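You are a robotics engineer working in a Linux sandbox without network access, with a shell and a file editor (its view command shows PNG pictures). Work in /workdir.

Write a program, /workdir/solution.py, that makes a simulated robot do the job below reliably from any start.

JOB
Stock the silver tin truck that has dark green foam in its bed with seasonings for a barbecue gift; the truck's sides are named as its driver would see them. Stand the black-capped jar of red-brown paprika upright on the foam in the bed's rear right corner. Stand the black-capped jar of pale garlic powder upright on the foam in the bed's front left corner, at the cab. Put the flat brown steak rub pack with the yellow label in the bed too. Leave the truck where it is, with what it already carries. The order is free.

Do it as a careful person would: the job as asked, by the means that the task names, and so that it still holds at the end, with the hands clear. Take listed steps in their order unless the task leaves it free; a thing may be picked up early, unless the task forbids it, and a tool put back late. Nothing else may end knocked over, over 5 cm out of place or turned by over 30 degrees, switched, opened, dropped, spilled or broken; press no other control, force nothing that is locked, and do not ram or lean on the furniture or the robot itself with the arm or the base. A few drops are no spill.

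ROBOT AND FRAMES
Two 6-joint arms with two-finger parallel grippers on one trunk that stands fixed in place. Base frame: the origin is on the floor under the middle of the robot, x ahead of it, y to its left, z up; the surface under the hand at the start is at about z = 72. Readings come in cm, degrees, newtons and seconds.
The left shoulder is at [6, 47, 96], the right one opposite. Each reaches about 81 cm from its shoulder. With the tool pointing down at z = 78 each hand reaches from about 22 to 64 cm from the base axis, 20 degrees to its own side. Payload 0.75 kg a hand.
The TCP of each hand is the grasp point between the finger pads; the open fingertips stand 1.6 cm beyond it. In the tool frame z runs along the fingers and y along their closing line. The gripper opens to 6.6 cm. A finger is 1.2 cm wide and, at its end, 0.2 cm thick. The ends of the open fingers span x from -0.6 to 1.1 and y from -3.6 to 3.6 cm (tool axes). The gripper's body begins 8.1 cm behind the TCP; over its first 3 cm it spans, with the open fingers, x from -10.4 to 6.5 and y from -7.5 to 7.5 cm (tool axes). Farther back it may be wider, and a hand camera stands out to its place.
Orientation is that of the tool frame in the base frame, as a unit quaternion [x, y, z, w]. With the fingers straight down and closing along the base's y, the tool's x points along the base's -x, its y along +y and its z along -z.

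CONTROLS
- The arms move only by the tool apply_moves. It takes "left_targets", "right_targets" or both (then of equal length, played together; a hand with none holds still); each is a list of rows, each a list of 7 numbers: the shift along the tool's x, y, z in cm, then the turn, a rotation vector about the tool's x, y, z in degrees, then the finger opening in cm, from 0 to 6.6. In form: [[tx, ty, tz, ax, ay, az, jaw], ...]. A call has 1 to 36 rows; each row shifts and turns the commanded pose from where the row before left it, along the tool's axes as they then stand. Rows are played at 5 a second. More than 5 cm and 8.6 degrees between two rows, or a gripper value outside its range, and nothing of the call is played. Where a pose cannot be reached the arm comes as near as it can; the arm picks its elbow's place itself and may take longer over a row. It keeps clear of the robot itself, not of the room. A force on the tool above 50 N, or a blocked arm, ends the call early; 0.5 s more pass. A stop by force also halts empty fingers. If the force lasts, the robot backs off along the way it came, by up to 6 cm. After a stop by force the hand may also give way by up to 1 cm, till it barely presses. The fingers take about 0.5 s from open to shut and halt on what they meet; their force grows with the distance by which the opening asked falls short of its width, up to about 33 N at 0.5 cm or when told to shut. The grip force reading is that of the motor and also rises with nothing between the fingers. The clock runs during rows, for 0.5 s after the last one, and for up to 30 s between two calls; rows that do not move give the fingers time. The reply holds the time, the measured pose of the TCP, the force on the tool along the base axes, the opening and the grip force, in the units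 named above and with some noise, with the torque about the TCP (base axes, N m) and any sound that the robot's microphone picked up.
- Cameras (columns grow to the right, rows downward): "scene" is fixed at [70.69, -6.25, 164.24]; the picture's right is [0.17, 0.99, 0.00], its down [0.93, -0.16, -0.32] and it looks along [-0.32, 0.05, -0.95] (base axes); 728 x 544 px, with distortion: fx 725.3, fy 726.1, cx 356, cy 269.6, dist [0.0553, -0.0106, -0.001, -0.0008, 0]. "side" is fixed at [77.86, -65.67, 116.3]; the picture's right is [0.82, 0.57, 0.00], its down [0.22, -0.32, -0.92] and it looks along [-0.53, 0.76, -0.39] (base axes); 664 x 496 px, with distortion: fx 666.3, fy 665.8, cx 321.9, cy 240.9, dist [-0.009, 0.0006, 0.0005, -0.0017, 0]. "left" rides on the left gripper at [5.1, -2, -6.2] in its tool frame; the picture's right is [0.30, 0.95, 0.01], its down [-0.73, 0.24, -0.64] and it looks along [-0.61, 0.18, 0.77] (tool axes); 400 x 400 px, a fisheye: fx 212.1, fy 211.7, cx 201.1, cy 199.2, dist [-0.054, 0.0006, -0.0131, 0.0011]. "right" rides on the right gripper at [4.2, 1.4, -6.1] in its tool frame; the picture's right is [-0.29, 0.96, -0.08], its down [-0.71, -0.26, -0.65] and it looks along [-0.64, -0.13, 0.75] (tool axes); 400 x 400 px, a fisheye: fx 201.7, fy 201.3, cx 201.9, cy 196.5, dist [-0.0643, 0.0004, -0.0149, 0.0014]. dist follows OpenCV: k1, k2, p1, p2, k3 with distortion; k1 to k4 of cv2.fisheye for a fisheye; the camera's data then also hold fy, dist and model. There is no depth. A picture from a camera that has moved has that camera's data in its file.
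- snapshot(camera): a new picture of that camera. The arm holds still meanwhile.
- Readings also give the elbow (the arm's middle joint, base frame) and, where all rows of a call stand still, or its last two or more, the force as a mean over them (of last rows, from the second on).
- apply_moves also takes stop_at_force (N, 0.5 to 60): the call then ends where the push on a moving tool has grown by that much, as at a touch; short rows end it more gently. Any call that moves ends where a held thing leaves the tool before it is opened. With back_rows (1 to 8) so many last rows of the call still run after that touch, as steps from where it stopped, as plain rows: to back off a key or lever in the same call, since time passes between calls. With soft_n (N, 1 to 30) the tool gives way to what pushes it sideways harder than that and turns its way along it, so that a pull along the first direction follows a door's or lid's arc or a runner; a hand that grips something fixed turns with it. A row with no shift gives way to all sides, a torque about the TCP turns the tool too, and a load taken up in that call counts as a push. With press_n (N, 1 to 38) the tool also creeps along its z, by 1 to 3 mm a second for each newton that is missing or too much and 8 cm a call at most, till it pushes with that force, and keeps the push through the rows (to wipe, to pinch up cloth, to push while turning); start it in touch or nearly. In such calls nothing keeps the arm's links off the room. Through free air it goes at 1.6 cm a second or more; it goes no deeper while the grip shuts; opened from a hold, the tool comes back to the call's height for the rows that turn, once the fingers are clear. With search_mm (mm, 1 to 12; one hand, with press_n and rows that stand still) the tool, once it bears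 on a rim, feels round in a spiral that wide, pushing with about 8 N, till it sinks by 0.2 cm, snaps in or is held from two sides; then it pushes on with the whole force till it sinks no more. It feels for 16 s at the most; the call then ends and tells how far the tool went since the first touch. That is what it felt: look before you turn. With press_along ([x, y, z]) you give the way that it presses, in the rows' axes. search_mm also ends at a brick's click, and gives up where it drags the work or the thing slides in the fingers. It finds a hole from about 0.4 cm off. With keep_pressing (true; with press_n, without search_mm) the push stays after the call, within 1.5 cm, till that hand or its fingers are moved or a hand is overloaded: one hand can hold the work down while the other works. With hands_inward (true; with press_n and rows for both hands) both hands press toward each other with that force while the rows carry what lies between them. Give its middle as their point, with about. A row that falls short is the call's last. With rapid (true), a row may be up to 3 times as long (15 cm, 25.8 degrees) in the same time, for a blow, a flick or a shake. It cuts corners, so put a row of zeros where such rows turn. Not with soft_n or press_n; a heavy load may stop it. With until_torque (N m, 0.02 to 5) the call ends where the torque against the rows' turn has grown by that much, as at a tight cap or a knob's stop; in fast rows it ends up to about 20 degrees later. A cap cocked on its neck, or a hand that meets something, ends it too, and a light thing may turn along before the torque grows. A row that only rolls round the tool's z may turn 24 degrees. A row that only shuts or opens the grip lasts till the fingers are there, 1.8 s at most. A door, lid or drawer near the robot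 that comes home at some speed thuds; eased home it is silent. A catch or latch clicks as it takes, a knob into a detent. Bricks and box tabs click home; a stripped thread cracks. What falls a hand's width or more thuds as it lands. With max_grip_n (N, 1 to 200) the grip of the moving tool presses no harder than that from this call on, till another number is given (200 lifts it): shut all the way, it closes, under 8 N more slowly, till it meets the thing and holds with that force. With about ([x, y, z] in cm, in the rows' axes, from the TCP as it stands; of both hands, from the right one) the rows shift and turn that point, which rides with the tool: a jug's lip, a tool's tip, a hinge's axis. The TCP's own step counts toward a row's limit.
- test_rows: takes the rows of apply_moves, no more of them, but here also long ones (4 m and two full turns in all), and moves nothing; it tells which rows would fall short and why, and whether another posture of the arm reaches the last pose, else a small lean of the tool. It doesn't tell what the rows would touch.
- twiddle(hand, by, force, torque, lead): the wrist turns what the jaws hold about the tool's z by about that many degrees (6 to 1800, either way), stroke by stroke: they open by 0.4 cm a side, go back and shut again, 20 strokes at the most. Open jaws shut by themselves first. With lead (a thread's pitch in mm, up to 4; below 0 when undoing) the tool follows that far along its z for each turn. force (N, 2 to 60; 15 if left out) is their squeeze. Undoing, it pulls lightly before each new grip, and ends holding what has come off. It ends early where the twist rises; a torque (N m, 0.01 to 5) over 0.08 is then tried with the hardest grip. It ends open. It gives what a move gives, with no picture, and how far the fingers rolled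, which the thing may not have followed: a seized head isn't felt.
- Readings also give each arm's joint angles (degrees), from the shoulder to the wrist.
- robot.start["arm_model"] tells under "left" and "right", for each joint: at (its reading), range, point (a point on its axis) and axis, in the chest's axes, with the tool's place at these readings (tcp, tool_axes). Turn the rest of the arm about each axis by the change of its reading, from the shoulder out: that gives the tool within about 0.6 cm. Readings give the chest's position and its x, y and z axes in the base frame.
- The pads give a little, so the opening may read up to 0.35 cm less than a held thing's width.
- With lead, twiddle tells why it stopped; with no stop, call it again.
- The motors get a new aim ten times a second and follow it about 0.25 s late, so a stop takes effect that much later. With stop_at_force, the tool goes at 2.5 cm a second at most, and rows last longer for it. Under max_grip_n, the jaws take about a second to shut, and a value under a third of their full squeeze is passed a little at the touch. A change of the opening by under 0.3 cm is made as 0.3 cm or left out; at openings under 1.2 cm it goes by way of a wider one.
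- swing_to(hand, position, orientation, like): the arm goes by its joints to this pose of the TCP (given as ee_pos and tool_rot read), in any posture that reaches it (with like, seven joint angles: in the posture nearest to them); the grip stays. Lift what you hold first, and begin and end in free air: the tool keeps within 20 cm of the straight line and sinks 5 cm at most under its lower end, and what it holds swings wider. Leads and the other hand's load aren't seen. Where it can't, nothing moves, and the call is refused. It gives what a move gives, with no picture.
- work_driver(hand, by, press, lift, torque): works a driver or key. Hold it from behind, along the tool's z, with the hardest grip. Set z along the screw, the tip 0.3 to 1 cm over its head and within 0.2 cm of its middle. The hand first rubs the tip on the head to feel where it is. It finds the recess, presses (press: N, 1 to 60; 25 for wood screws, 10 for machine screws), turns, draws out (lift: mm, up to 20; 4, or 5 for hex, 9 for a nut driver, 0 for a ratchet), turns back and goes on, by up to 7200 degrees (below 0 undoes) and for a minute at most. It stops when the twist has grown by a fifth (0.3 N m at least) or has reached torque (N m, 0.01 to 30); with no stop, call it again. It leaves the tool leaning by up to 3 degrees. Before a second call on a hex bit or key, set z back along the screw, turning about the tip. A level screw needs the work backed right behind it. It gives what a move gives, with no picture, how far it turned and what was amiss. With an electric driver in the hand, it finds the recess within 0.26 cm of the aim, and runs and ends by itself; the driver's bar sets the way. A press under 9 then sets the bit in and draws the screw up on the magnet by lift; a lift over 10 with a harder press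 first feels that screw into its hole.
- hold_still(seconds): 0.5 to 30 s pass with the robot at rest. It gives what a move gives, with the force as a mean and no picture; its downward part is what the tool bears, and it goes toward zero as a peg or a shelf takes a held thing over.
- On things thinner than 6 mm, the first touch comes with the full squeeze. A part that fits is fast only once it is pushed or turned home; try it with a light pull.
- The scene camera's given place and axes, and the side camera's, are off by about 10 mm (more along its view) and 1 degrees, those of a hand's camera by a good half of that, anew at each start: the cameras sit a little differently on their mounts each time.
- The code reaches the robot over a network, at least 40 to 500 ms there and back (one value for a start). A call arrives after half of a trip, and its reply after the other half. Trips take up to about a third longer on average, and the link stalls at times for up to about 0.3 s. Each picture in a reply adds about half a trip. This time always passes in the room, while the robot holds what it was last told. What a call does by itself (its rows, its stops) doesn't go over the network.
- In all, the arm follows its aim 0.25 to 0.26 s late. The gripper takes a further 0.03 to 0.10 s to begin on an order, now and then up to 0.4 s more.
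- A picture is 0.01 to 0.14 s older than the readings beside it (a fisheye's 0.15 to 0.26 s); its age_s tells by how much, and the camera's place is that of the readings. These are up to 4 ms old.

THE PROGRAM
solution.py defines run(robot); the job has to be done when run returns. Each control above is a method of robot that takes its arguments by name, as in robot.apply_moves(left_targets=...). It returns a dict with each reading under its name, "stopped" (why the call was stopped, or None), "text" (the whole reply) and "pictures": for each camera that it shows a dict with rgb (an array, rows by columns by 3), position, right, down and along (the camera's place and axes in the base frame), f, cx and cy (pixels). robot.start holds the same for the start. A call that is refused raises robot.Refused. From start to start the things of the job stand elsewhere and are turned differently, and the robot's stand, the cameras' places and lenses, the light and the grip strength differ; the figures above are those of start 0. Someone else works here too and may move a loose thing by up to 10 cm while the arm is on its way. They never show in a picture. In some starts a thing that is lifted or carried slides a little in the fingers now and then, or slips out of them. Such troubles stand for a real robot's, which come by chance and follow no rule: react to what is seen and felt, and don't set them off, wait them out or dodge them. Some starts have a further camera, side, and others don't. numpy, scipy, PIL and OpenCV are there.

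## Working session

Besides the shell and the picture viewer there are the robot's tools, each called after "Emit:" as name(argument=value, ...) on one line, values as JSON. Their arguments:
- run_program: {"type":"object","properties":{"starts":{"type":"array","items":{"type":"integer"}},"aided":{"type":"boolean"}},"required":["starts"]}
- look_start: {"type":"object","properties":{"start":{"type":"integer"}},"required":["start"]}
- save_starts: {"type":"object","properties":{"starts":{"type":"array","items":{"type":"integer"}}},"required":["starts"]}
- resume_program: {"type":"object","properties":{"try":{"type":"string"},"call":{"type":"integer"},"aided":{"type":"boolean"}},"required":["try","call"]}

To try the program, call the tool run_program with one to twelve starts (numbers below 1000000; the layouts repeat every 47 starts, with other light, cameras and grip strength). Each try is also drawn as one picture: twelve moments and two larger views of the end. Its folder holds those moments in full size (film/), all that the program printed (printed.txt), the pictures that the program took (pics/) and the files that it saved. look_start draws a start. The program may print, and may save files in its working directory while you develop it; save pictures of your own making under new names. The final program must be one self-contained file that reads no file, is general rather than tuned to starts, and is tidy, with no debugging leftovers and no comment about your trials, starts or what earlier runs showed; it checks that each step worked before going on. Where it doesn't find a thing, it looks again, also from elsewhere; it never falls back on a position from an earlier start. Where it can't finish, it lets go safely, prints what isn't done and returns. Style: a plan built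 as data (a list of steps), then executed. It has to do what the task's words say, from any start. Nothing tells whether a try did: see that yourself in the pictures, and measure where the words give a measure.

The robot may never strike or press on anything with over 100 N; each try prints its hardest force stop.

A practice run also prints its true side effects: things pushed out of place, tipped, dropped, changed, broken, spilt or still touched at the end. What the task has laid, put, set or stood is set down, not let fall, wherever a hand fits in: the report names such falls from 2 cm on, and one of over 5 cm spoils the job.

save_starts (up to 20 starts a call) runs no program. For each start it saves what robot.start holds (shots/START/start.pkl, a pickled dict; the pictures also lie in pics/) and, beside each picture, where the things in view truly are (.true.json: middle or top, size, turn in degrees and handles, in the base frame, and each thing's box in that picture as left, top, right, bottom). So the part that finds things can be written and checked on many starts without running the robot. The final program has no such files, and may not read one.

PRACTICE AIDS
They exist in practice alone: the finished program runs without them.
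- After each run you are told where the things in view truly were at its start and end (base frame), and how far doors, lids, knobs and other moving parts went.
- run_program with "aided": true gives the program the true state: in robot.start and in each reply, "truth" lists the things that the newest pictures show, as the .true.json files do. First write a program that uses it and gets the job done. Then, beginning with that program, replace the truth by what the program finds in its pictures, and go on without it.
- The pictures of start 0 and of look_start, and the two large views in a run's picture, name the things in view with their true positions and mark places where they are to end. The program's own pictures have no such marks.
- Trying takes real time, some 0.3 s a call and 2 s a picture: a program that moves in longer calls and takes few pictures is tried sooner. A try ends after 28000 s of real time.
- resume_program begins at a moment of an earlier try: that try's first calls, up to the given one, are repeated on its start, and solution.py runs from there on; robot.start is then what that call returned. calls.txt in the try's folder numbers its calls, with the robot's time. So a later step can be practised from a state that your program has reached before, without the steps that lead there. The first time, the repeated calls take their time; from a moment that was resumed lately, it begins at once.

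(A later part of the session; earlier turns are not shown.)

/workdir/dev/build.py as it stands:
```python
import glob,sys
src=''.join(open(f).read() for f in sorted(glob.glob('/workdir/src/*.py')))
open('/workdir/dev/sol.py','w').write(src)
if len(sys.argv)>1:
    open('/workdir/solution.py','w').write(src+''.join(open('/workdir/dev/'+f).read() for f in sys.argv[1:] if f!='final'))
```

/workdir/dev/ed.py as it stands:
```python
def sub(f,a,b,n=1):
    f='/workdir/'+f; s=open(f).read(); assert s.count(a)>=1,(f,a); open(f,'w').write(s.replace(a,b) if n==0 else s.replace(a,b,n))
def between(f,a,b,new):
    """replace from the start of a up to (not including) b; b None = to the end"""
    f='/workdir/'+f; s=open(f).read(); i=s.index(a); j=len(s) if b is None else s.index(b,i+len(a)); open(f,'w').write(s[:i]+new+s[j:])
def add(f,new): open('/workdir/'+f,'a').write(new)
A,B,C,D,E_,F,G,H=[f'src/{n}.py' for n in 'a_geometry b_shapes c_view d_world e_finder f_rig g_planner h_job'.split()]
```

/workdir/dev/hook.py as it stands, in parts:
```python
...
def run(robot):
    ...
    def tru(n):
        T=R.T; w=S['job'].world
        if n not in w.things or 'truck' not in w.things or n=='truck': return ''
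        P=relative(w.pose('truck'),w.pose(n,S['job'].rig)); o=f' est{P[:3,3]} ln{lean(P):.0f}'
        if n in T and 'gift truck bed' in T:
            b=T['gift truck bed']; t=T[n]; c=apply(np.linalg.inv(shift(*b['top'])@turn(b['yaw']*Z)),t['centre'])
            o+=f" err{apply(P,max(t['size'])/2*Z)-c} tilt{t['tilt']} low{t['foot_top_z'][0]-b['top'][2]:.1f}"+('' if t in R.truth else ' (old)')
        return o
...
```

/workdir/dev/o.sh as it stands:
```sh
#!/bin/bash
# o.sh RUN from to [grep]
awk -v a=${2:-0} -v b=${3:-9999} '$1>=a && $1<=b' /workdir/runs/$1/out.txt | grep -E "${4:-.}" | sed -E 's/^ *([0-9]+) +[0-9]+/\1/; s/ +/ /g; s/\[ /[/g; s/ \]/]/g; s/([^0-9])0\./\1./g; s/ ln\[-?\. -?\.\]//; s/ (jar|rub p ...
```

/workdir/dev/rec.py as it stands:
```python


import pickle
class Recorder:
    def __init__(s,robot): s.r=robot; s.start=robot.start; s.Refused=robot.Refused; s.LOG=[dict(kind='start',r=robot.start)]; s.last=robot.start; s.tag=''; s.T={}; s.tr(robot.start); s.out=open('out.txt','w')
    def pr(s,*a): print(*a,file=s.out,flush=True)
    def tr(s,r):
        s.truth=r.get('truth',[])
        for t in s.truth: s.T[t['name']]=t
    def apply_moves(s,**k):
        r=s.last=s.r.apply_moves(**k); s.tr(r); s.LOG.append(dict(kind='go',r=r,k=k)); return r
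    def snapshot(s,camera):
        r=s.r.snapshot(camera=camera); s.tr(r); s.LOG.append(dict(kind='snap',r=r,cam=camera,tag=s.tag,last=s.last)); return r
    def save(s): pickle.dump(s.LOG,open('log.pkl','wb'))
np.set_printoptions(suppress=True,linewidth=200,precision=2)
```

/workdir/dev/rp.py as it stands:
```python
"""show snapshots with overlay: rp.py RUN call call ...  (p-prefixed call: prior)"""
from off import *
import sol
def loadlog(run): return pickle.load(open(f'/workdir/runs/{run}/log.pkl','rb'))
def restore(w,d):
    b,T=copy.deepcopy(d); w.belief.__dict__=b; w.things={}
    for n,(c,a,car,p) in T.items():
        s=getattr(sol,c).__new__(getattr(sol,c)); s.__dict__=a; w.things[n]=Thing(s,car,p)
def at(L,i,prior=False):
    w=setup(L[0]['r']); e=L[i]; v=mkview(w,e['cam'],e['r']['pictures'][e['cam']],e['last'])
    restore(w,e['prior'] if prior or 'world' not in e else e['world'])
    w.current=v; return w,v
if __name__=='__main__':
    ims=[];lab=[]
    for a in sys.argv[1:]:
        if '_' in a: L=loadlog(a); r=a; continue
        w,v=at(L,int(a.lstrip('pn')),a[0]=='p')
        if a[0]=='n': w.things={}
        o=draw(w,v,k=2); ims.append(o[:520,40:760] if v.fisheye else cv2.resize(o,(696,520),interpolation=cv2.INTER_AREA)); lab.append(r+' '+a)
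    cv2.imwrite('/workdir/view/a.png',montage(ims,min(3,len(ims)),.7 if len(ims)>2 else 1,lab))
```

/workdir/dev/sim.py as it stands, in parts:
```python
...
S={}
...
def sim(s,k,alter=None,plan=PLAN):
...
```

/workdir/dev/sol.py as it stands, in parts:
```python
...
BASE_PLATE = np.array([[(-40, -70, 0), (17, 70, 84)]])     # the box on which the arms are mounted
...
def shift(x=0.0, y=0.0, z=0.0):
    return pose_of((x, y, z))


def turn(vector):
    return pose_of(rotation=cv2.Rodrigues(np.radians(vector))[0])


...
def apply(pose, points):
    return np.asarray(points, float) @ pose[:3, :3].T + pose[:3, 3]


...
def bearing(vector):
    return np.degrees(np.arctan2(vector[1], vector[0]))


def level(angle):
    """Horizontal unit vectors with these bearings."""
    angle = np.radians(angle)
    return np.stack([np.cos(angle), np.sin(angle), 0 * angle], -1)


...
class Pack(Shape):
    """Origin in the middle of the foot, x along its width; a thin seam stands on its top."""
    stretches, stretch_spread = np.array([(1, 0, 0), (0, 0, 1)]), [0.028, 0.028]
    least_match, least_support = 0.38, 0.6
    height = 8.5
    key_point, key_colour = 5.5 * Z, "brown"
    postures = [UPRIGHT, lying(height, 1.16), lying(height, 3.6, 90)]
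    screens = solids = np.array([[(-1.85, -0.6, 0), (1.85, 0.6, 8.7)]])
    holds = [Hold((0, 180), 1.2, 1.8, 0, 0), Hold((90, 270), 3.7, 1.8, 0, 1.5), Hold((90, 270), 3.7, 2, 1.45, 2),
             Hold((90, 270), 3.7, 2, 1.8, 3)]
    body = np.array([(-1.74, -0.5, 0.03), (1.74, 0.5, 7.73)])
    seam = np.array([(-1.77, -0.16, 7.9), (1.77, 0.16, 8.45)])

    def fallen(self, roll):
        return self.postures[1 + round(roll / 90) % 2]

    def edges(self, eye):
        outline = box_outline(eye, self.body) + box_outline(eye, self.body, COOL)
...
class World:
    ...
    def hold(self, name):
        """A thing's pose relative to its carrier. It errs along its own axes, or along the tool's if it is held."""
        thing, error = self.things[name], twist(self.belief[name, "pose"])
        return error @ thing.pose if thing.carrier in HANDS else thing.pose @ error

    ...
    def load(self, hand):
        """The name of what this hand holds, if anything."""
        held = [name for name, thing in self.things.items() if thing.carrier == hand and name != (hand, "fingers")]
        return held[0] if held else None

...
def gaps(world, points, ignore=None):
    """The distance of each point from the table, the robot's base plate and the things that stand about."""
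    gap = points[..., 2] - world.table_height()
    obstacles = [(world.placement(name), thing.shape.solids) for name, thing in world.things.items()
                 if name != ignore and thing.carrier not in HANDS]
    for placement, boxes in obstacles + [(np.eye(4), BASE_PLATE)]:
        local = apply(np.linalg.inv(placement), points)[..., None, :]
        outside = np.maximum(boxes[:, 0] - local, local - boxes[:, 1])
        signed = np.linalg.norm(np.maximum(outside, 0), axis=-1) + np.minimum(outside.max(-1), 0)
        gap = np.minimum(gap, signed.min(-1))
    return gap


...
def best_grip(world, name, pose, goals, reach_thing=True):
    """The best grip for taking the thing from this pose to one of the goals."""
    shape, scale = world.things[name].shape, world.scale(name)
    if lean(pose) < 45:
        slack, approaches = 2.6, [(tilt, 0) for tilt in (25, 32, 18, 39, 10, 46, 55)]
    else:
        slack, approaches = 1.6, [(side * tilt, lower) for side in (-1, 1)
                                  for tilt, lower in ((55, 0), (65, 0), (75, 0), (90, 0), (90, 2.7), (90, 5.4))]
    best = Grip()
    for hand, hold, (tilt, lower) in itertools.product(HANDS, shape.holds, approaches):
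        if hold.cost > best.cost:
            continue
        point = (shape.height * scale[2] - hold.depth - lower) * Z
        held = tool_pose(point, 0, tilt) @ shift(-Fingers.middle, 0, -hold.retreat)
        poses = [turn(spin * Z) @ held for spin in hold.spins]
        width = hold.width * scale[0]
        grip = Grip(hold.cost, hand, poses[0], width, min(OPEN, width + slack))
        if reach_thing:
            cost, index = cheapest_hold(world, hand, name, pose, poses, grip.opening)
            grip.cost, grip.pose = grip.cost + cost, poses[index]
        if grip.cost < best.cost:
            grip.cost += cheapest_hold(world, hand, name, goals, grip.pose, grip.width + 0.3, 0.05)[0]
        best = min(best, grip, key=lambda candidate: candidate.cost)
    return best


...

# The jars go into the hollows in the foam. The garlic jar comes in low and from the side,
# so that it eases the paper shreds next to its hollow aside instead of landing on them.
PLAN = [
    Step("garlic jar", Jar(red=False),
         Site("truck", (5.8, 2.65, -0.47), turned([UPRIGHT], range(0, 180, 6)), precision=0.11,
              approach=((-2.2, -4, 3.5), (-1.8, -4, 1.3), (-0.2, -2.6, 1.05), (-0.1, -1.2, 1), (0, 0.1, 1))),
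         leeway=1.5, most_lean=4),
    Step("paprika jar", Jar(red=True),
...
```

```bash
cd /workdir/dev; cat sim3.py; python3 - <<'E'
from ed import *
sub(G,"obstacles + [(np.eye(4), BASE_PLATE)]:","obstacles + [(shift(1.3, 0, 1.3), BASE_PLATE)]:     # the robot keeps well clear of itself")
sub(G,"""        slack, approaches = 2.6, [(tilt, 0) for tilt in (25, 32, 18, 39, 10, 46, 55)]
    else:
        slack, approaches = 1.6, [(side * tilt, lower) for side in (-1, 1)
                                  for tilt, lower in ((55, 0), (65, 0), (75, 0), (90, 0), (90, 2.7), (90, 5.4))]
""","""        slack, retreat = 2.6, 0
        approaches = [(tilt, 0) for tilt in (25, 32, 18, 39, 10, 46, 55, 0)]
    else:
        slack, retreat = 1.6, 0.4
        approaches = [(side * tilt, lower) for side in (-1, 1)
                      for tilt, lower in ((55, 0), (65, 0), (75, 0), (90, 0), (90, 2.7), (90, 5.4))]
""")
sub(G,"0, -hold.retreat)","0, -retreat - hold.retreat)")
sub(B,"2, 1.45, 2)","2, 1.05, 2)")
sub(B,"2, 1.8, 3)","2, 1.4, 3)")
E
python3 build.py
cat > sim5.py <<'E'
from sim import *
rng=np.random.default_rng(int(sys.argv[1])); C=collections.Counter()
for i in range(int(sys.argv[2])):
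    s=rng.integers(34); st=PLAN[min(i%4,2)]; k=rng.uniform(-.05,.03); info=[]
    def alter(T):
        p=np.array([rng.uniform(20.5,27),rng.uniform(-35,40)]); y=rng.uniform(0,180); T[st.name]=shift(*p)@turn(y*Z); info.extend([p.round(1),round(y),round(k,3)])
    o,m=sim(s,k,alter,[st]); C[st.name[0],len(S['log']),bool(m)]+=1
    if m or S['gap'][0]<-.35 or len(S['log'])>2: print(s,st.name[0],*info,o,m or '',flush=True)
print(C)
E
export OMP_NUM_THREADS=1; (timeout 570 python3 sim5.py 1 100 > s1.txt &  timeout 570 python3 sim2.py 3 80 > s2.txt; wait); cut -c1-260 s1.txt s2.txt | sed "s/, 'Not done.*//"
```

```text
from sim import *
for s,n,pi,x,y,b in [(2,2,1,41,7,-42),(9,1,1,40,-14,84),(26,2,2,40,-21,-88),(22,2,1,35,-20,90),(29,1,1,43,-27,-33),(8,2,1,31,0,0),(33,1,1,39,-8,42)]:
    st=PLAN[n]; r0=pickle.load(open(f'/workdir/shots/{s}/start.pkl','rb')); B=truth(s)['gift truck bed'][0]; j=Job(R0(r0)); w=j.world
    w.put('truck',Truck(),'table',shift(*B['top'][:2])@turn(B['yaw']*Z)); w.put(st.name,st.shape,'table',shift(x,y)@turn((b+90)*Z)@st.shape.postures[pi]); P=w.pose(st.name)
    print(s,st.name[0],apply(relative(w.pose('truck'),P),8*Z))
    sites=[st.site,*j.bare_sites(st.name)]
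    for h in HANDS:
      o=[]
      for t in (-55,-75,-90,55,75,90):
        R=[]
        for hold in st.shape.holds:
            held=tool_pose((st.shape.height-hold.depth)*Z,0,t)@shift(-.35,0,-hold.retreat); poses=[turn(sp*Z)@held for sp in hold.spins]
            c,i=cheapest_hold(w,h,st.name,P,poses,min(6.6,hold.width+1.6)); R.append([c]+[cheapest_hold(w,h,st.name,j.poses_on(si),poses[i],hold.width+.3,.05)[0] for si in sites])
        R=min(R)
        if R[0]<99: o.append(f'{t}:{np.round(R)}'.replace('.',''))
      if o: print('  ',h[0],*o)
23 s [ 21.4 -31.6] 31 -0.028  gap2.5 el43 b30 {'no hand can take the steak rub pack.': 5
Counter({('s', 1, False): 46, ('p', 1, False): 23, ('g', 1, False): 20, ('g', 2, False): 5, ('s', 2, False): 3, ('p', 2, False): 2, ('s', 0, True): 1})
9 p 1 [ 52. -16.] 17  gap4.56 el44 b31 {'no hand can take the paprika jar.': 5
10 s 2 [ 24. -13.] -118  gap4.25 el46 b31 {'no hand can take the steak rub pack.': 5
19 p 1 [ 42. -26.] 84 pR90@7:17 pL25@8:0 gap-0.36 el42 b30 
31 s 1 [38.  1.] -90  gap5.37 el23 b37 {'no hand can take the steak rub pack.': 5
6 g 1 [30. 21.] 136 gL-90@2:3 gR-65@7:4 gL18@8:0 gap0.3 el23 b22 
24 p 1 [ 43. -17.] 131  gap4.92 el32 b42 {'no hand can take the paprika jar.': 5
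24 p 1 [ 44. -21.] 128 pR90@3:2 pL-55@8:2 pL25@8:0 gap0.3 el35 b29 
Counter({('s', 1, False): 33, ('g', 2, False): 19, ('p', 2, False): 17, ('s', 2, False): 5, ('p', 0, True): 2, ('s', 0, True): 2, ('g', 3, False): 1, ('p', 3, False): 1})
```

```bash
cd /workdir/dev; python3 - <<'E'
import pickle,glob,numpy as np
from sol import *
np.set_printoptions(suppress=True,precision=1)
for f in sorted(glob.glob('/workdir/runs/0[12]*/log.pkl')):
    if int(f.split('/')[3][:3])<12: continue
    L=pickle.load(open(f,'rb')); last={}; bed=None
    for e in L:
        for t in e['r'].get('truth',[]):
            n=t['name']
            if n=='gift truck bed': bed=shift(*t['top'])@turn(t['yaw']*Z)
            if n in('garlic jar','paprika jar','steak rub pack') and e['kind']!='go' and bed is not None and t['foot_top_z'][0]<bed[2,3]-4:
                if n in last and last[n]['tilt']<20 and t['tilt']>60:
                    print(f.split('/')[3],n[:3],np.subtract(t['centre'],last[n]['centre'])[:2],'truck frame',apply(np.linalg.inv(bed),t['centre'])[:2])
                last[n]=t
E
```

```text
016_start11 gar [-5.6 -8. ] truck frame [-12.7 -18.1]
016_start11 ste [-1.1 -8.4] truck frame [ 27. -24.]
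016_start11 ste [-10.4 -48.4] truck frame [ 45.8 -49.9]
016_start27 ste [ 3.8 -3.1] truck frame [ 29.4 -19.1]
016_start6 gar [4.1 8.5] truck frame [-25.4  -5.2]
016_start6 pap [ 8.5 -3. ] truck frame [35.6  2.5]
019_start11 ste [-36.7  42.2] truck frame [-49.9 -46.6]
019_start13 pap [8.5 3.6] truck frame [28.2  7.6]
019_start13 ste [ 9.7 20.8] truck frame [  5.7 -15.2]
019_start7 gar [10.3 -3.2] truck frame [-25.3  -2.8]
019_start7 pap [10.3 -9. ] truck frame [30.6  0.8]
019_start7 ste [ 1.2 -1.2] truck frame [ 21.9 -16.7]
020_start13 gar [-7.4 -6.4] truck frame [ -3.3 -24.1]
020_start13 gar [ -0.4 -13.9] truck frame [ 27.7 -13.2]
020_start13 ste [ 5.4 -2.4] truck frame [ 30.1 -12.1]
020_start24 gar [ 5.  -6.5] truck frame [-20.8  -7.3]
020_start24 pap [ 7.1 -6. ] truck frame [28.8 -1.4]
```

```bash
cd /workdir/dev; cat > sim6.py <<'E'
from sim import *
rng=np.random.default_rng(int(sys.argv[1])); C=collections.Counter(); only=set(map(int,sys.argv[3:]))
for i in range(int(sys.argv[2])):
    s=rng.integers(34); st=PLAN[i%3]; k=rng.uniform(-.04,.02); pi=rng.integers(1,len(st.shape.postures)); info=[]
    r,a,y=rng.uniform(3,14),rng.uniform(0,360),rng.uniform(0,360)
    if only and i not in only: continue
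    def alter(T):
        for rr in np.arange(r,-10,-.3):
            p=T[st.name][:2,3]+rr*level(a)[:2]; P=shift(*p)@turn(y*Z)@st.shape.postures[pi]
            ax=apply(P,[(0,0,0),(0,0,4.5),(0,0,9)]); q=apply(np.linalg.inv(T['truck']),ax)
            if np.all((np.abs(q[:,0]-5.3)>14.7)|(np.abs(q[:,1])>8.5)) and ax[:,0].min()>20 and all(np.linalg.norm(ax[:,:2]-T[o.name][:2,3],axis=1).min()>3.5 for o in PLAN if o is not st): break
        T[st.name]=P; info.extend([p.round(),round(bearing(P[:,2])),q[[0,2],:2].round().ravel()])
    o,m=sim(s,k,alter,[st]); C[st.name[0],len(S['log']),any('Not done' in x for x in m)]+=1
    if m or len(S['log'])>3: print(i,s,st.name[0],pi,*info,o,m or '',flush=True)
print(sorted(C.items()))
E
export OMP_NUM_THREADS=1; (timeout 570 python3 sim6.py 1 90 > s1.txt &  timeout 570 python3 sim6.py 2 90 > s2.txt; wait); cut -c1-260 s1.txt s2.txt | sed "s/, 'Not done.*//"
```

```text
9 7 g 1 [21. 34.] 94 [-25. -20. -34. -19.]  gap3.04 el54 b29 {'no hand can take the garlic jar.': 5
15 30 g 1 [23. 40.] 122 [-16. -24. -23. -30.]  gap3.92 el23 b28 {'no hand can take the garlic jar.': 5
23 29 s 1 [45. -4.] -64 [ -6. -17.   1. -12.] sR-90@1:15 sR-55@7:6 gap0.28 el24 b40 {"a pose is out of the right arm's reach.": 1}
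29 23 s 2 [ 26. -25.] 90 [ 37. -20.  28. -20.]  gap4.26 el37 b34 {'no hand can take the steak rub pack.': 5
35 27 s 2 [ 23. -10.] -111 [ 18. -25.  26. -29.]  gap4.54 el41 b26 {'no hand can take the steak rub pack.': 5
36 32 g 1 [34. 37.] 141 [-32.  -1. -40.  -6.] gL55@9:11 gL55@9:11 gL55@9:11 gL55@9:11 gL55@9:11 gap1.17 el40 b31 {'the hand cannot be raised there.': 5
52 31 p 1 [ 49. -19.] 14 [23. -3. 20.  5.]  gap5.31 el47 b37 {'no hand can take the paprika jar.': 5
70 33 p 1 [ 46. -10.] 8 [21. -9. 20. -0.]  gap6.17 el40 b30 {'no hand can take the paprika jar.': 5
80 5 s 1 [ 44. -15.] -102 [ 11.  -9.  20. -10.]  gap5.65 el26 b38 {'no hand can take the steak rub pack.': 5
[(('g', 0, True), 2), (('g', 2, False), 26), (('g', 3, False), 1), (('g', 5, True), 1), (('p', 0, True), 2), (('p', 2, False), 24), (('p', 3, False), 4), (('s', 0, True), 3), (('s', 1, False), 20), (('s', 2, False), 7)]
11 19 s 1 [ 25. -19.] -99 [ 14. -26.  23. -27.]  gap4.99 el41 b27 {'no hand can take the steak rub pack.': 5
20 8 s 1 [ 20. -17.] -88 [ 17. -26.  26. -27.]  gap5.42 el48 b31 {'no hand can take the steak rub pack.': 5
24 2 g 1 [51. 17.] -164 [-12.   0. -10.  -8.]  gap5.36 el41 b41 {'no hand can take the garlic jar.': 5
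27 30 g 1 [21. 42.] -99 [-26. -30. -17. -30.]  gap4.24 el40 b28 {'no hand can take the garlic jar.': 5
[(('g', 0, True), 2), (('g', 2, False), 26), (('g', 3, False), 2), (('p', 2, False), 28), (('p', 3, False), 2), (('s', 0, True), 2), (('s', 1, False), 23), (('s', 2, False), 5)]
```

```bash
cd /workdir/dev; python3 build.py rec.py hook.py; ls ../runs | grep -E '^0(1[2-9]|2)' | sed 's/_start/ /' | awk '{printf "%s:%d ",$1,$2%47}'
```

```text
014:16 014:19 014:2 014:29 014:32 014:4 014:5 014:9 015:6 015:10 015:15 015:20 015:22 015:25 015:26 015:28 015:29 015:31 016:11 016:20 016:17 016:21 016:27 016:6 017:11 018:11 019:11 019:13 019:24 019:26 019:3 019:7 020:11 020:13 020:24 020:26 020:3 020:7 021:24 
```

Emit:
run_program(starts=[165,141,142,145,146,149], aided=true)

```text
start 165: the program ran to its end; ended at 654 s after 220 calls; force stops 0; side effects: none; picture: runs/022_start165/film.png
truly, at the start (base frame, cm): paprika jar middle [38.8, -17.7, 75.3], turned 148.0 degrees; truck bed's rear right corner top [44.3, 10.1, 75.0], turned -89.0 degrees; garlic jar middle [34.1, 32.3, 75.2], turned 21.0 degrees; truck bed's front left corner top [49.5, -0.5, 74.9], turned -89.0 degrees; steak rub pack middle [24.1, -17.9, 75.1], turned 88.0 degrees; gift truck bed top [46.8, 5.1, 75.3], turned -89.0 degrees; jar cap middle [34.1, 32.3, 79.0], turned 21.0 degrees; jar cap middle [38.8, -17.7, 79.3], turned 148.0 degrees; lemon candy bar middle [50.2, 7.8, 77.8], turned -26.0 degrees; paper shred tuft middle [50.9, 10.5, 75.8]; cocoa candy bar middle [50.3, 6.1, 77.8], turned -13.0 degrees; gift truck rear right wheel middle [40.2, 9.2, 73.3], turned to 0.0 degrees (shut 0.0, open 360.0); gift truck front right wheel middle [40.7, -9.4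, 73.3], turned to 0.0 degrees (shut 0.0, open 360.0); tin gift truck middle [46.9, -0.1, 77.0], turned -89.0 degrees; floral foam block middle [46.8, 5.1, 73.9], turned -89.0 degrees; gift truck rear left wheel middle [53.1, 9.5, 73.3], turned to 0.0 degrees (shut 0.0, open 360.0)
truly, at the end (base frame, cm): paprika jar middle [44.1, 10.5, 79.4], turned -137.0 degrees; truck bed's rear right corner top [44.3, 9.9, 75.0], turned -88.0 degrees; garlic jar middle [49.6, -0.7, 79.2], turned -86.0 degrees; truck bed's front left corner top [49.6, -0.7, 74.8], turned -88.0 degrees; steak rub pack middle [44.9, 2.3, 79.5], turned -30.0 degrees; gift truck bed top [46.8, 4.9, 75.3], turned -89.0 degrees; box lid middle [53.8, 59.8, 79.5], turned -98.0 degrees; wooden heart middle [43.9, -49.0, 71.2], turned -52.0 degrees; stick-on gift bow middle [49.0, 44.5, 71.9], turned -75.0 degrees; wooden heart middle [49.0, -43.5, 71.2], turned -53.0 degrees; hot glue stick middle [59.3, -42.1, 76.2], turned -133.0 degrees; hot glue stick middle [59.3, -39.9, 76.2], turned 137.0 degrees; glue gun switch middle [62.6, -57.6, 80.0], slid to 0.0 (shut 0.0, open 0.8); mint candy bar middle [47.1, -34.3, 71.5], turned -40.0 degrees; hot glue stick middle [61.7, -42.1, 76.2], turned -43.0 degrees; gift box middle [53.8, 59.8, 75.2], turned -98.0 degrees
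truly, parts that move: gift truck rear right wheel turns from 0 (shut) to 360 (open) degrees: 0 at the start, 0 to 5.7 on the way, 5.6 at the end; gift truck front right wheel turns from 0 (shut) to 360 (open) degrees: 0 at the start, 0 to 5.6 on the way, 5.6 at the end; gift truck rear left wheel turns from 0 (shut) to 360 (open) degrees: 0 at the start, 0 to 5.7 on the way, 5.6 at the end; gift truck front left wheel turns from 0 (shut) to 360 (open) degrees: 0 at the start, 0 to 5.6 on the way, 5.6 at the end; glue gun switch slides from 0 (shut) to 8 (open) mm: 0 at the start, 0 to 0 on the way, 0 at the end

start 141: the program ran to its end; ended at 553 s after 218 calls; force stops 0; side effects: none; picture: runs/022_start141/film.png
truly, at the start (base frame, cm): paprika jar middle [48.5, -26.3, 76.1], turned 77.0 degrees; truck bed's rear right corner top [55.8, 2.6, 76.3], turned -97.0 degrees; garlic jar middle [43.9, 23.4, 76.5], turned -44.0 degrees; truck bed's front left corner top [59.4, -8.9, 76.1], turned -97.0 degrees; steak rub pack middle [28.7, -8.1, 76.4], turned 164.0 degrees; gift truck bed top [57.5, -2.9, 76.6], turned -97.0 degrees; jar cap middle [43.9, 23.4, 80.4], turned -44.0 degrees; jar cap middle [48.5, -26.3, 79.8], turned 77.0 degrees; gift truck rear right wheel middle [51.5, 2.3, 74.5], turned to 0.0 degrees (shut 0.0, open 360.0); gift truck front right wheel middle [49.1, -16.6, 74.5], turned to 0.0 degrees (shut 0.0, open 360.0); tin gift truck middle [56.9, -8.1, 78.3], turned -97.0 degrees; lemon candy bar middle [61.4, -0.7, 79.1], turned -1.0 degrees; cocoa candy bar middle [61.2, -2.4, 79.1], turned 3.0 degrees; floral foam block middle [57.5, -2.9, 75.1], turned -97.0 degrees; paper shred tuft middle [62.6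, 2.1, 77.0]; paper shred tuft middle [62.5, -6.5, 78.7]
truly, at the end (base frame, cm): paprika jar middle [55.9, 3.3, 80.4], turned 31.0 degrees; truck bed's rear right corner top [55.9, 3.3, 76.3], turned -97.0 degrees; garlic jar middle [59.6, -8.3, 80.5], turned -53.0 degrees; truck bed's front left corner top [59.6, -8.2, 76.1], turned -97.0 degrees; steak rub pack middle [55.3, -4.1, 80.9], turned -158.0 degrees; gift truck bed top [57.6, -2.1, 76.6], turned -97.0 degrees; mint candy bar middle [48.3, -40.3, 72.6], turned -41.0 degrees; wooden heart middle [53.5, -52.4, 72.3], turned -59.0 degrees; box lid middle [62.6, 61.6, 80.7], turned -69.0 degrees; wooden heart middle [59.0, -44.2, 72.3], turned -76.0 degrees; hot glue stick middle [65.5, -50.4, 77.5], turned -163.0 degrees; hot glue stick middle [66.5, -48.4, 77.5], turned 108.0 degrees; stick-on gift bow middle [62.0, 44.7, 73.0], turned -81.0 degrees; hot glue stick middle [67.6, -51.5, 77.5], turned -72.0 degrees; paper shred tuft middle [56.9, -28.7, 73.0]; hot glue stick middle [68.6, -49.5, 77.5], turned 17.0 degrees
truly, parts that move: gift truck rear right wheel turns from 0 (shut) to 360 (open) degrees: 0 at the start, -17.1 to 0 on the way, -16.9 at the end; gift truck front right wheel turns from 0 (shut) to 360 (open) degrees: 0 at the start, -16.9 to 0 on the way, -16.9 at the end; gift truck rear left wheel turns from 0 (shut) to 360 (open) degrees: 0 at the start, -17.1 to 0 on the way, -16.9 at the end; gift truck front left wheel turns from 0 (shut) to 360 (open) degrees: -5.6 at the start, -5.6 to -5.6 on the way, -5.6 at the end

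start 142: the program ran to its end; ended at 493 s after 189 calls; force stops 0; side effects: none; picture: runs/022_start142/film.png
truly, at the start (base frame, cm): paprika jar middle [38.9, -26.3, 74.9], turned 164.0 degrees; truck bed's rear right corner top [49.5, 7.8, 75.0], turned -98.0 degrees; garlic jar middle [40.2, 28.9, 75.2], turned -133.0 degrees; truck bed's front left corner top [52.8, -3.5, 74.8], turned -98.0 degrees; steak rub pack middle [30.6, -25.0, 75.2], turned 174.0 degrees; gift truck bed top [51.1, 2.4, 75.3], turned -98.0 degrees; jar cap middle [40.2, 28.9, 79.0], turned -133.0 degrees; jar cap middle [38.9, -26.3, 78.4], turned 164.0 degrees; gift truck rear right wheel middle [45.3, 7.6, 73.2], turned to 0.0 degrees (shut 0.0, open 360.0); gift truck front right wheel middle [42.6, -10.8, 73.2], turned to 0.0 degrees (shut 0.0, open 360.0); tin gift truck middle [50.3, -2.7, 77.0], turned -98.0 degrees; lemon candy bar middle [55.0, 4.5, 77.7], turned -1.0 degrees; cocoa candy bar middle [54.7, 2.8, 77.7], turned -1.0 degrees; floral foam block middle [51.1, 2.4, 73.8], turned -98.0 degrees; paper shred tuft middle [56.1, 7.2, 75.7]; paper shred tuft middle [53.8, -0.7, 75.9]
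truly, at the end (base frame, cm): paprika jar middle [49.3, 7.5, 79.0], turned -101.0 degrees; truck bed's rear right corner top [49.4, 7.1, 75.0], turned -98.0 degrees; garlic jar middle [52.8, -4.2, 79.2], turned 122.0 degrees; truck bed's front left corner top [52.7, -4.2, 74.8], turned -98.0 degrees; steak rub pack middle [48.6, 0.0, 79.6], turned -159.0 degrees; gift truck bed top [50.9, 1.7, 75.3], turned -98.0 degrees; wooden heart middle [41.1, -49.6, 71.1], turned -49.0 degrees; stick-on gift bow middle [49.9, 42.1, 71.8], turned -60.0 degrees; mint candy bar middle [43.1, -35.8, 71.4], turned -117.0 degrees; glue gun switch middle [58.6, -61.9, 79.9], slid to 0.0 (shut 0.0, open 0.8); wooden heart middle [52.5, -50.4, 71.1], turned -111.0 degrees; cherry candy bar middle [53.2, -39.9, 71.4], turned -90.0 degrees; hot glue stick middle [60.1, -61.2, 78.9], turned 52.0 degrees; hot glue stick middle [63.6, -45.8, 76.1], turned -165.0 degrees; hot glue gun middle [57.9, -62.2, 75.7], turned 25.0 degrees; hot glue stick middle [64.7, -43.8, 76.1], turned 106.0 degrees
truly, parts that move: gift truck rear right wheel turns from 0 (shut) to 360 (open) degrees: 0 at the start, 0 to 15.3 on the way, 15.2 at the end; gift truck front right wheel turns from 0 (shut) to 360 (open) degrees: 0 at the start, 0 to 17.2 on the way, 16.9 at the end; gift truck front left wheel turns from 0 (shut) to 360 (open) degrees: 0 at the start, 0 to 16.7 on the way, 16.6 at the end; glue gun switch slides from 0 (shut) to 8 (open) mm: 0 at the start, 0 to 0 on the way, 0 at the end; gift truck rear left wheel turns from 0 (shut) to 360 (open) degrees: 0 at the start, 0 to 14.1 on the way, 13.8 at the end

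start 145: the program ran to its end; ended at 513 s after 187 calls; force stops 0; side effects: none; picture: runs/022_start145/film.png
truly, at the start (base frame, cm): paprika jar middle [37.7, -21.7, 74.5], turned -131.0 degrees; truck bed's rear right corner top [40.9, 13.7, 74.2], turned -74.0 degrees; garlic jar middle [37.2, 29.0, 74.4], turned -22.0 degrees; truck bed's front left corner top [48.6, 4.8, 74.0], turned -74.0 degrees; steak rub pack middle [24.7, -20.8, 74.3], turned -168.0 degrees; gift truck bed top [44.6, 9.5, 74.5], turned -74.0 degrees; jar cap middle [37.7, -21.7, 78.5], turned -131.0 degrees; gift truck front right wheel middle [42.3, -6.0, 72.5], turned to 0.0 degrees (shut 0.0, open 360.0); jar cap middle [37.2, 29.0, 78.2], turned -22.0 degrees; tin gift truck middle [46.0, 4.5, 76.2], turned -74.0 degrees; lemon candy bar middle [47.2, 12.9, 76.9], turned 12.0 degrees; cocoa candy bar middle [47.7, 11.3, 76.9], turned 12.0 degrees; paper shred tuft middle [47.2, 15.9, 75.0]; gift truck rear right wheel middle [37.2, 11.8, 72.5], turned to 0.0 degrees (shut 0.0, open 360.0); paper shred tuft middle [48.3, 7.8, 75.1]; floral foam block middle [44.6, 9.5, 73.1], turned -74.0 degrees
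truly, at the end (base frame, cm): paprika jar middle [41.5, 14.0, 78.7], turned -45.0 degrees; truck bed's rear right corner top [41.4, 13.6, 74.2], turned -75.0 degrees; garlic jar middle [48.9, 4.7, 78.4], turned 5.0 degrees; truck bed's front left corner top [48.9, 4.6, 74.0], turned -75.0 degrees; steak rub pack middle [43.8, 6.9, 78.7], turned 46.0 degrees; gift truck bed top [44.9, 9.4, 74.5], turned -75.0 degrees; box lid middle [52.7, 54.1, 78.8], turned -139.0 degrees; stick-on gift bow middle [43.3, 42.3, 71.0], turned -108.0 degrees; mint candy bar middle [42.1, -38.7, 70.7], turned -70.0 degrees; hot glue stick middle [57.9, -52.9, 75.4], turned -165.0 degrees; wooden heart middle [45.4, -52.3, 70.4], turned -96.0 degrees; gift box middle [52.7, 54.1, 74.4], turned -139.0 degrees; hot glue stick middle [59.0, -50.9, 75.4], turned 106.0 degrees; glue gun switch middle [58.5, -62.3, 79.1], slid to 0.0 (shut 0.0, open 0.8); wooden heart middle [51.2, -47.1, 70.4], turned -94.0 degrees; hot glue stick middle [59.9, -54.0, 75.4], turned -74.0 degrees
truly, parts that move: gift truck front right wheel turns from 0 (shut) to 360 (open) degrees: 0 at the start, 0 to 5.4 on the way, 4.8 at the end; gift truck rear right wheel turns from 0 (shut) to 360 (open) degrees: 0 at the start, 0 to 5.6 on the way, 5.6 at the end; gift truck front left wheel turns from 0 (shut) to 360 (open) degrees: 0 at the start, 0 to 7.6 on the way, 5.6 at the end; glue gun switch slides from 0 (shut) to 8 (open) mm: 0 at the start, 0 to 0 on the way, 0 at the end; gift truck rear left wheel turns from 0 (shut) to 360 (open) degrees: 0 at the start, 0 to 5.9 on the way, 5.6 at the end

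start 146: the program ran to its end; ended at 443 s after 185 calls; force stops 0; side effects: none; picture: runs/022_start146/film.png
truly, at the start (base frame, cm): paprika jar middle [43.0, -26.0, 76.0], turned -160.0 degrees; truck bed's rear right corner top [50.7, 5.3, 75.6], turned -92.0 degrees; garlic jar middle [38.6, 17.2, 75.8], turned -105.0 degrees; truck bed's front left corner top [55.2, -5.7, 75.4], turned -92.0 degrees; steak rub pack middle [38.6, -19.0, 75.9], turned 56.0 degrees; gift truck bed top [52.8, 0.1, 75.9], turned -92.0 degrees; jar cap middle [43.0, -26.0, 80.1], turned -160.0 degrees; jar cap middle [38.6, 17.2, 79.7], turned -105.0 degrees; gift truck front right wheel middle [45.7, -14.1, 73.9], turned to 0.0 degrees (shut 0.0, open 360.0); tin gift truck middle [52.6, -5.2, 77.6], turned -92.0 degrees; gift truck rear right wheel middle [46.5, 4.6, 73.9], turned to 0.0 degrees (shut 0.0, open 360.0); lemon candy bar middle [56.5, 2.5, 78.4], turned 18.0 degrees; cocoa candy bar middle [56.4, 0.8, 78.4], turned 18.0 degrees; floral foam block middle [52.8, 0.1, 74.5], turned -92.0 degrees; paper shred tuft middle [57.4, 5.4, 76.4]; paper shred tuft middle [56.2, -2.7, 76.5]
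truly, at the end (base frame, cm): paprika jar middle [50.7, 5.9, 80.2], turned 161.0 degrees; truck bed's rear right corner top [50.7, 5.5, 75.6], turned -92.0 degrees; garlic jar middle [55.2, -5.5, 79.9], turned -150.0 degrees; truck bed's front left corner top [55.3, -5.5, 75.4], turned -92.0 degrees; steak rub pack middle [50.5, -1.9, 80.4], turned 34.0 degrees; gift truck bed top [52.8, 0.3, 75.9], turned -92.0 degrees; wooden heart middle [46.1, -49.5, 71.7], turned -115.0 degrees; mint candy bar middle [50.2, -39.2, 72.0], turned -61.0 degrees; wooden heart middle [55.6, -52.4, 71.7], turned -57.0 degrees; paper shred tuft middle [55.3, -31.3, 72.4]; hot glue stick middle [66.9, -46.2, 76.8], turned 147.0 degrees; cherry candy bar middle [60.9, -40.8, 72.0], turned -67.0 degrees; hot glue stick middle [67.4, -48.4, 76.8], turned -123.0 degrees; glue gun switch middle [64.6, -64.3, 80.6], slid to 0.0 (shut 0.0, open 0.8); hot glue stick middle [69.2, -45.8, 76.8], turned 56.0 degrees; hot glue stick middle [66.1, -63.6, 79.5], turned 52.0 degrees
truly, parts that move: gift truck front right wheel turns from 0 (shut) to 360 (open) degrees: 0 at the start, -5.7 to 5.7 on the way, -5.7 at the end; gift truck rear right wheel turns from 0 (shut) to 360 (open) degrees: 0 at the start, -5.7 to 5.7 on the way, -5.7 at the end; gift truck rear left wheel turns from 0 (shut) to 360 (open) degrees: 0 at the start, -5.7 to 5.7 on the way, -5.7 at the end; glue gun switch slides from 0 (shut) to 8 (open) mm: 0 at the start, 0 to 0 on the way, 0 at the end; gift truck front left wheel turns from 0 (shut) to 360 (open) degrees: 0 at the start, 0 to 5.7 on the way, 5.7 at the end

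start 149: the program ran to its end; ended at 6457 s after 2112 calls; force stops 0; side effects: none; picture: runs/022_start149/film.png
truly, at the start (base frame, cm): paprika jar middle [47.1, -23.1, 76.9], turned 77.0 degrees; truck bed's rear right corner top [43.5, 12.4, 77.0], turned -85.0 degrees; garlic jar middle [41.4, 23.5, 77.2], turned -25.0 degrees; truck bed's front left corner top [49.8, 1.7, 76.8], turned -85.0 degrees; steak rub pack middle [22.2, -16.9, 77.3], turned -63.0 degrees; gift truck bed top [46.5, 7.3, 77.3], turned -85.0 degrees; jar cap middle [47.1, -23.1, 80.7], turned 77.0 degrees; gift truck front right wheel middle [41.2, -8.3, 75.2], turned to 0.0 degrees (shut 0.0, open 360.0); tin gift truck middle [47.0, 1.9, 79.1], turned -85.0 degrees; jar cap middle [41.4, 23.5, 81.2], turned -25.0 degrees; paper shred tuft middle [48.6, -32.7, 73.6]; gift truck rear right wheel middle [39.4, 11.1, 75.2], turned to 0.0 degrees (shut 0.0, open 360.0); lemon candy bar middle [49.9, 10.4, 79.9], turned 18.0 degrees; cocoa candy bar middle [50.1, 8.6, 79.9], turned 18.0 degrees; paper shred tuft middle [52.2, 4.8, 79.5]; mint candy bar middle [43.9, -39.9, 73.2], turned -98.0 degrees
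truly, at the end (base frame, cm): paprika jar middle [43.7, 13.1, 81.3], turned 165.0 degrees; truck bed's rear right corner top [43.5, 12.7, 77.0], turned -85.0 degrees; garlic jar middle [41.4, 23.5, 77.2], turned -25.0 degrees; truck bed's front left corner top [49.7, 1.9, 76.8], turned -85.0 degrees; steak rub pack middle [44.5, 5.0, 81.9], turned -149.0 degrees; gift truck bed top [46.5, 7.6, 77.3], turned -85.0 degrees; wooden heart middle [40.2, -50.1, 72.9], turned -110.0 degrees; mint candy bar middle [43.9, -39.9, 73.2], turned -98.0 degrees; hot glue stick middle [53.7, -56.8, 78.2], turned 164.0 degrees; hot glue stick middle [55.8, -55.6, 78.2], turned 74.0 degrees; jar cap middle [41.4, 23.5, 81.2], turned -25.0 degrees; wooden heart middle [47.0, -51.3, 72.9], turned -103.0 degrees; hot glue stick middle [54.9, -58.9, 78.2], turned -106.0 degrees; stick-on gift bow middle [52.5, 49.4, 73.7], turned -104.0 degrees; hot glue stick middle [56.9, -57.8, 78.2], turned -16.0 degrees; cherry candy bar middle [53.8, -43.9, 73.2], turned -127.0 degrees
truly, parts that move: gift truck front right wheel turns from 0 (shut) to 360 (open) degrees: 0 at the start, -5.7 to 0 on the way, -5.6 at the end; gift truck rear right wheel turns from 0 (shut) to 360 (open) degrees: 0 at the start, -5.7 to 0 on the way, -5.6 at the end; gift truck rear left wheel turns from 0 (shut) to 360 (open) degrees: 0 at the start, -5.6 to 0 on the way, -5.6 at the end; gift truck front left wheel turns from 0 (shut) to 360 (open) degrees: 0 at the start, 0 to 0 on the way, 0 at the end
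Setback: the paprika jar was not found.
Setback: the garlic jar was not found.
Setback: the garlic jar was not found.
Setback: the garlic jar was not found.
Setback: the garlic jar was not found.
Setback: the garlic jar was not found.
Setback: the garlic jar was not found.
Setback: the garlic jar was not found.
Setback: the garlic jar was not found.
Setback: the garlic jar was not found.
Setback: the garlic jar was not found.
Setback: the paprika jar is no longer as it was put.
Setback: the paprika jar was not found.
Setback: the paprika jar was not found.
Setback: the paprika jar was not found.
Setback: the paprika jar was not found.
Setback: the paprika jar was not found.
Setback: the paprika jar was not found.
Setback: the paprika jar was not found.
Not done: the garlic jar is not in its place.
Not done: the paprika jar is not in its place.
```

```bash
cd /workdir/dev; W=170 ./o.sh 022_start149 0 330 '!!|> |cal|find|insp' | head -50; grep -n "view" rp.py | head -3; ./o.sh 022_start149 0 9999 'mem'
```

```text
0 > survey
7 find truck [.76 .76 .76 .76 .75] [.71]
20 cal left .86 [.74]
36 cal right .85 [.59]
51 > locate steak
51 find ste [1.39 .95 .59 . . .2 . . .3 .49 .2 .] est[21.67 -26.3 -4.62] ln0 err[-.32 .01 .03] tilt0 low-4.7
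60 insp ste r .88 [.88 .83 .86 .83] est[21.98 -26.13 -4.59] ln0 err[-.01 .19 .06] tilt0 low-4.7 [1. 3.]
60 > locate paprika
60 find pap [. . . . .27 .13 .34 .18] est[19.98 -37.1 -2.57] ln90 err[-12.65 -31.47 -2.17] tilt0 low-4.7
68 insp pap r .00 [.3 .26 .31 .] est[19.94 -37.09 -2.57] ln90 err[-12.69 -31.45 -2.17] tilt0 low-4.7 [1. 1.]
71 find pap [. . .22 . .43 .27 .29 .] est[20.27 -23.15 -2.7] ln90 err[-9.27 -25.27 -2.3] tilt0 low-4.7
76 insp pap r .00 [. .23 . .] est[20.32 -22.99 -2.68] ln90 err[-9.21 -25.11 -2.28] tilt0 low-4.7 [1. 1.]
79 find pap [. . . . .65 .46 .38 .27] est[20. -21.58 -2.51] ln90 err[-10.01 -23.77 -2.11] tilt0 low-4.7
86 insp pap r .00 [. .14 . .] est[19.97 -21.53 -2.51] ln90 err[-10.04 -23.72 -2.11] tilt0 low-4.7 [1. 1.]
92 find pap [. . . . .62 .29 .35 .27] est[20.01 -21.58 -2.51] ln90 err[-10. -23.77 -2.11] tilt0 low-4.7
101 insp pap r .00 [. . . .] est[19.99 -21.53 -2.52] ln90 err[-10.02 -23.72 -2.12] tilt0 low-4.7 [1. 1.]
105 find pap [. . . .38 .65 .27 .27 .] est[20.05 -21.7 -2.5] ln90 err[-9.92 -23.89 -2.1] tilt0 low-4.7
111 insp pap r .00 [. . . .] est[20.06 -21.63 -2.5] ln90 err[-9.91 -23.82 -2.1] tilt0 low-4.7 [1. 1.]
116 find pap [. . . .43 .64 .29 . .25] est[20.05 -21.69 -2.5] ln90 err[-9.93 -23.88 -2.1] tilt0 low-4.7
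125 insp pap r .00 [.25 .25 . .] est[20.06 -21.63 -2.5] ln90 err[-9.92 -23.81 -2.1] tilt0 low-4.7 [1. 1.]
131 find pap [. . . .35 .62 .29 . .27] est[20.06 -21.64 -2.51] ln90 err[-9.95 -23.82 -2.11] tilt0 low-4.7
140 insp pap r .00 [. . . .] est[20.06 -21.58 -2.51] ln90 err[-9.95 -23.76 -2.11] tilt0 low-4.7 [1. 1.]
143 find pap [. . . . .6 .29 . .] est[20.02 -21.68 -2.51] ln90 err[-9.95 -23.86 -2.11] tilt0 low-4.7
149 insp pap r .00 [. . . .] est[20.03 -21.62 -2.51] ln90 err[-9.94 -23.8 -2.11] tilt0 low-4.7 [1. 1.]
154 find pap [. . . . .63 .3 . .] est[20.03 -21.58 -2.5] ln90 err[-9.95 -23.77 -2.1] tilt0 low-4.7
163 insp pap r .00 [. . . .] est[20.02 -21.53 -2.5] ln90 err[-9.96 -23.72 -2.1] tilt0 low-4.7 [1. 1.]
167 find pap [. . . . .89 .27 . .] est[20.48 -21.72 -2.47] ln90 err[-9.47 -23.9 -2.07] tilt0 low-4.7
174 insp pap r .00 [. . . .] est[20.5 -21.61 -2.47] ln90 err[-9.45 -23.79 -2.07] tilt0 low-4.7 [1. 1.]
179 !! the paprika was not found
179 > locate paprika
184 find pap [. . .52 .18 .2 . . .] est[30.89 -2.6 -4.61] ln0 err[.55 -.54 .04] tilt0 low-4.7
190 insp pap r 1.38 [1.38 1.38 1.39 1.38] est[30.31 -2.15 -4.62] ln0 err[-.02 -.1 .03] tilt0 low-4.7 [-6. -5.]
190 > locate garlic
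190 find gar [. .37 . .46 .21 . . .33] est[-16.54 -3.63 -4.64] ln0 err[.04 .04 .01] tilt0 low-4.7
197 insp gar l .00 [.31 .31 .3 .3] est[-16.6 -3.64 -4.62] ln0 err[-.02 .03 .03] tilt0 low-4.7 [1. 1.]
202 find gar [1.24 .38 .36 . .3 .29 . .27] est[-16.66 -3.5 -4.63] ln0 err[-.07 .17 .02] tilt0 low-4.7
209 insp gar l .00 [. . . .] est[-16.66 -3.54 -4.62] ln0 err[-.08 .13 .03] tilt0 low-4.7 [1. 1.]
214 find gar [. . . . .17 .3 .25 .] est[21.8 -32.27 -2.64] ln90 err[37.86 -24.08 -2.54] tilt0 low-4.7
221 insp gar r .00 [. . . .] est[21.85 -32.27 -2.64] ln90 err[37.9 -24.08 -2.54] tilt0 low-4.7 [1. 1.]
227 find gar [. . . .38 .28 . .3 .] est[-23.49 -22.33 -4.61] ln0 err[-6.91 -18.66 .04] tilt0 low-4.7
235 insp gar l .00 [. . . .] est[-23.32 -22.63 -4.61] ln0 err[-6.73 -18.96 .04] tilt0 low-4.7 [1. 1.]
240 find gar [. . . .38 .18 . .26 .31] est[-23.5 -22.33 -4.61] ln0 err[-6.92 -18.66 .04] tilt0 low-4.7
250 insp gar l .00 [. . . .] est[-23.32 -22.64 -4.61] ln0 err[-6.74 -18.97 .04] tilt0 low-4.7 [1. 1.]
253 find gar [. . . .38 .17 . .28 .24] est[-23.5 -22.33 -4.61] ln0 err[-6.91 -18.66 .04] tilt0 low-4.7
258 insp gar l .00 [. . . .] est[-23.32 -22.63 -4.61] ln0 err[-6.73 -18.97 .04] tilt0 low-4.7 [1. 1.]
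261 find gar [. . . .38 .16 . .29 .22] est[-23.87 -22.37 -4.61] ln0 err[-7.28 -18.7 .04] tilt0 low-4.7
268 insp gar l .00 [. . . .] est[-23.7 -22.67 -4.61] ln0 err[-7.11 -19. .04] tilt0 low-4.7 [1. 1.]
273 find gar [.38 . . . .26 . .3 .34] est[-23.87 -22.37 -4.61] ln0 err[-7.29 -18.7 .04] tilt0 low-4.7
283 insp gar l .00 [. . . .] est[-23.7 -22.67 -4.61] ln0 err[-7.12 -19. .04] tilt0 low-4.7 [1. 1.]
286 find gar [.38 . . . .27 . .29 .22] est[-23.86 -22.37 -4.61] ln0 err[-7.28 -18.7 .04] tilt0 low-4.7
10:    w=setup(L[0]['r']); e=L[i]; v=mkview(w,e['cam'],e['r']['pictures'][e['cam']],e['last'])
20:    cv2.imwrite('/workdir/view/a.png',montage(ims,min(3,len(ims)),.7 if len(ims)>2 else 1,lab))
2112 mem 763 cpu 809
```

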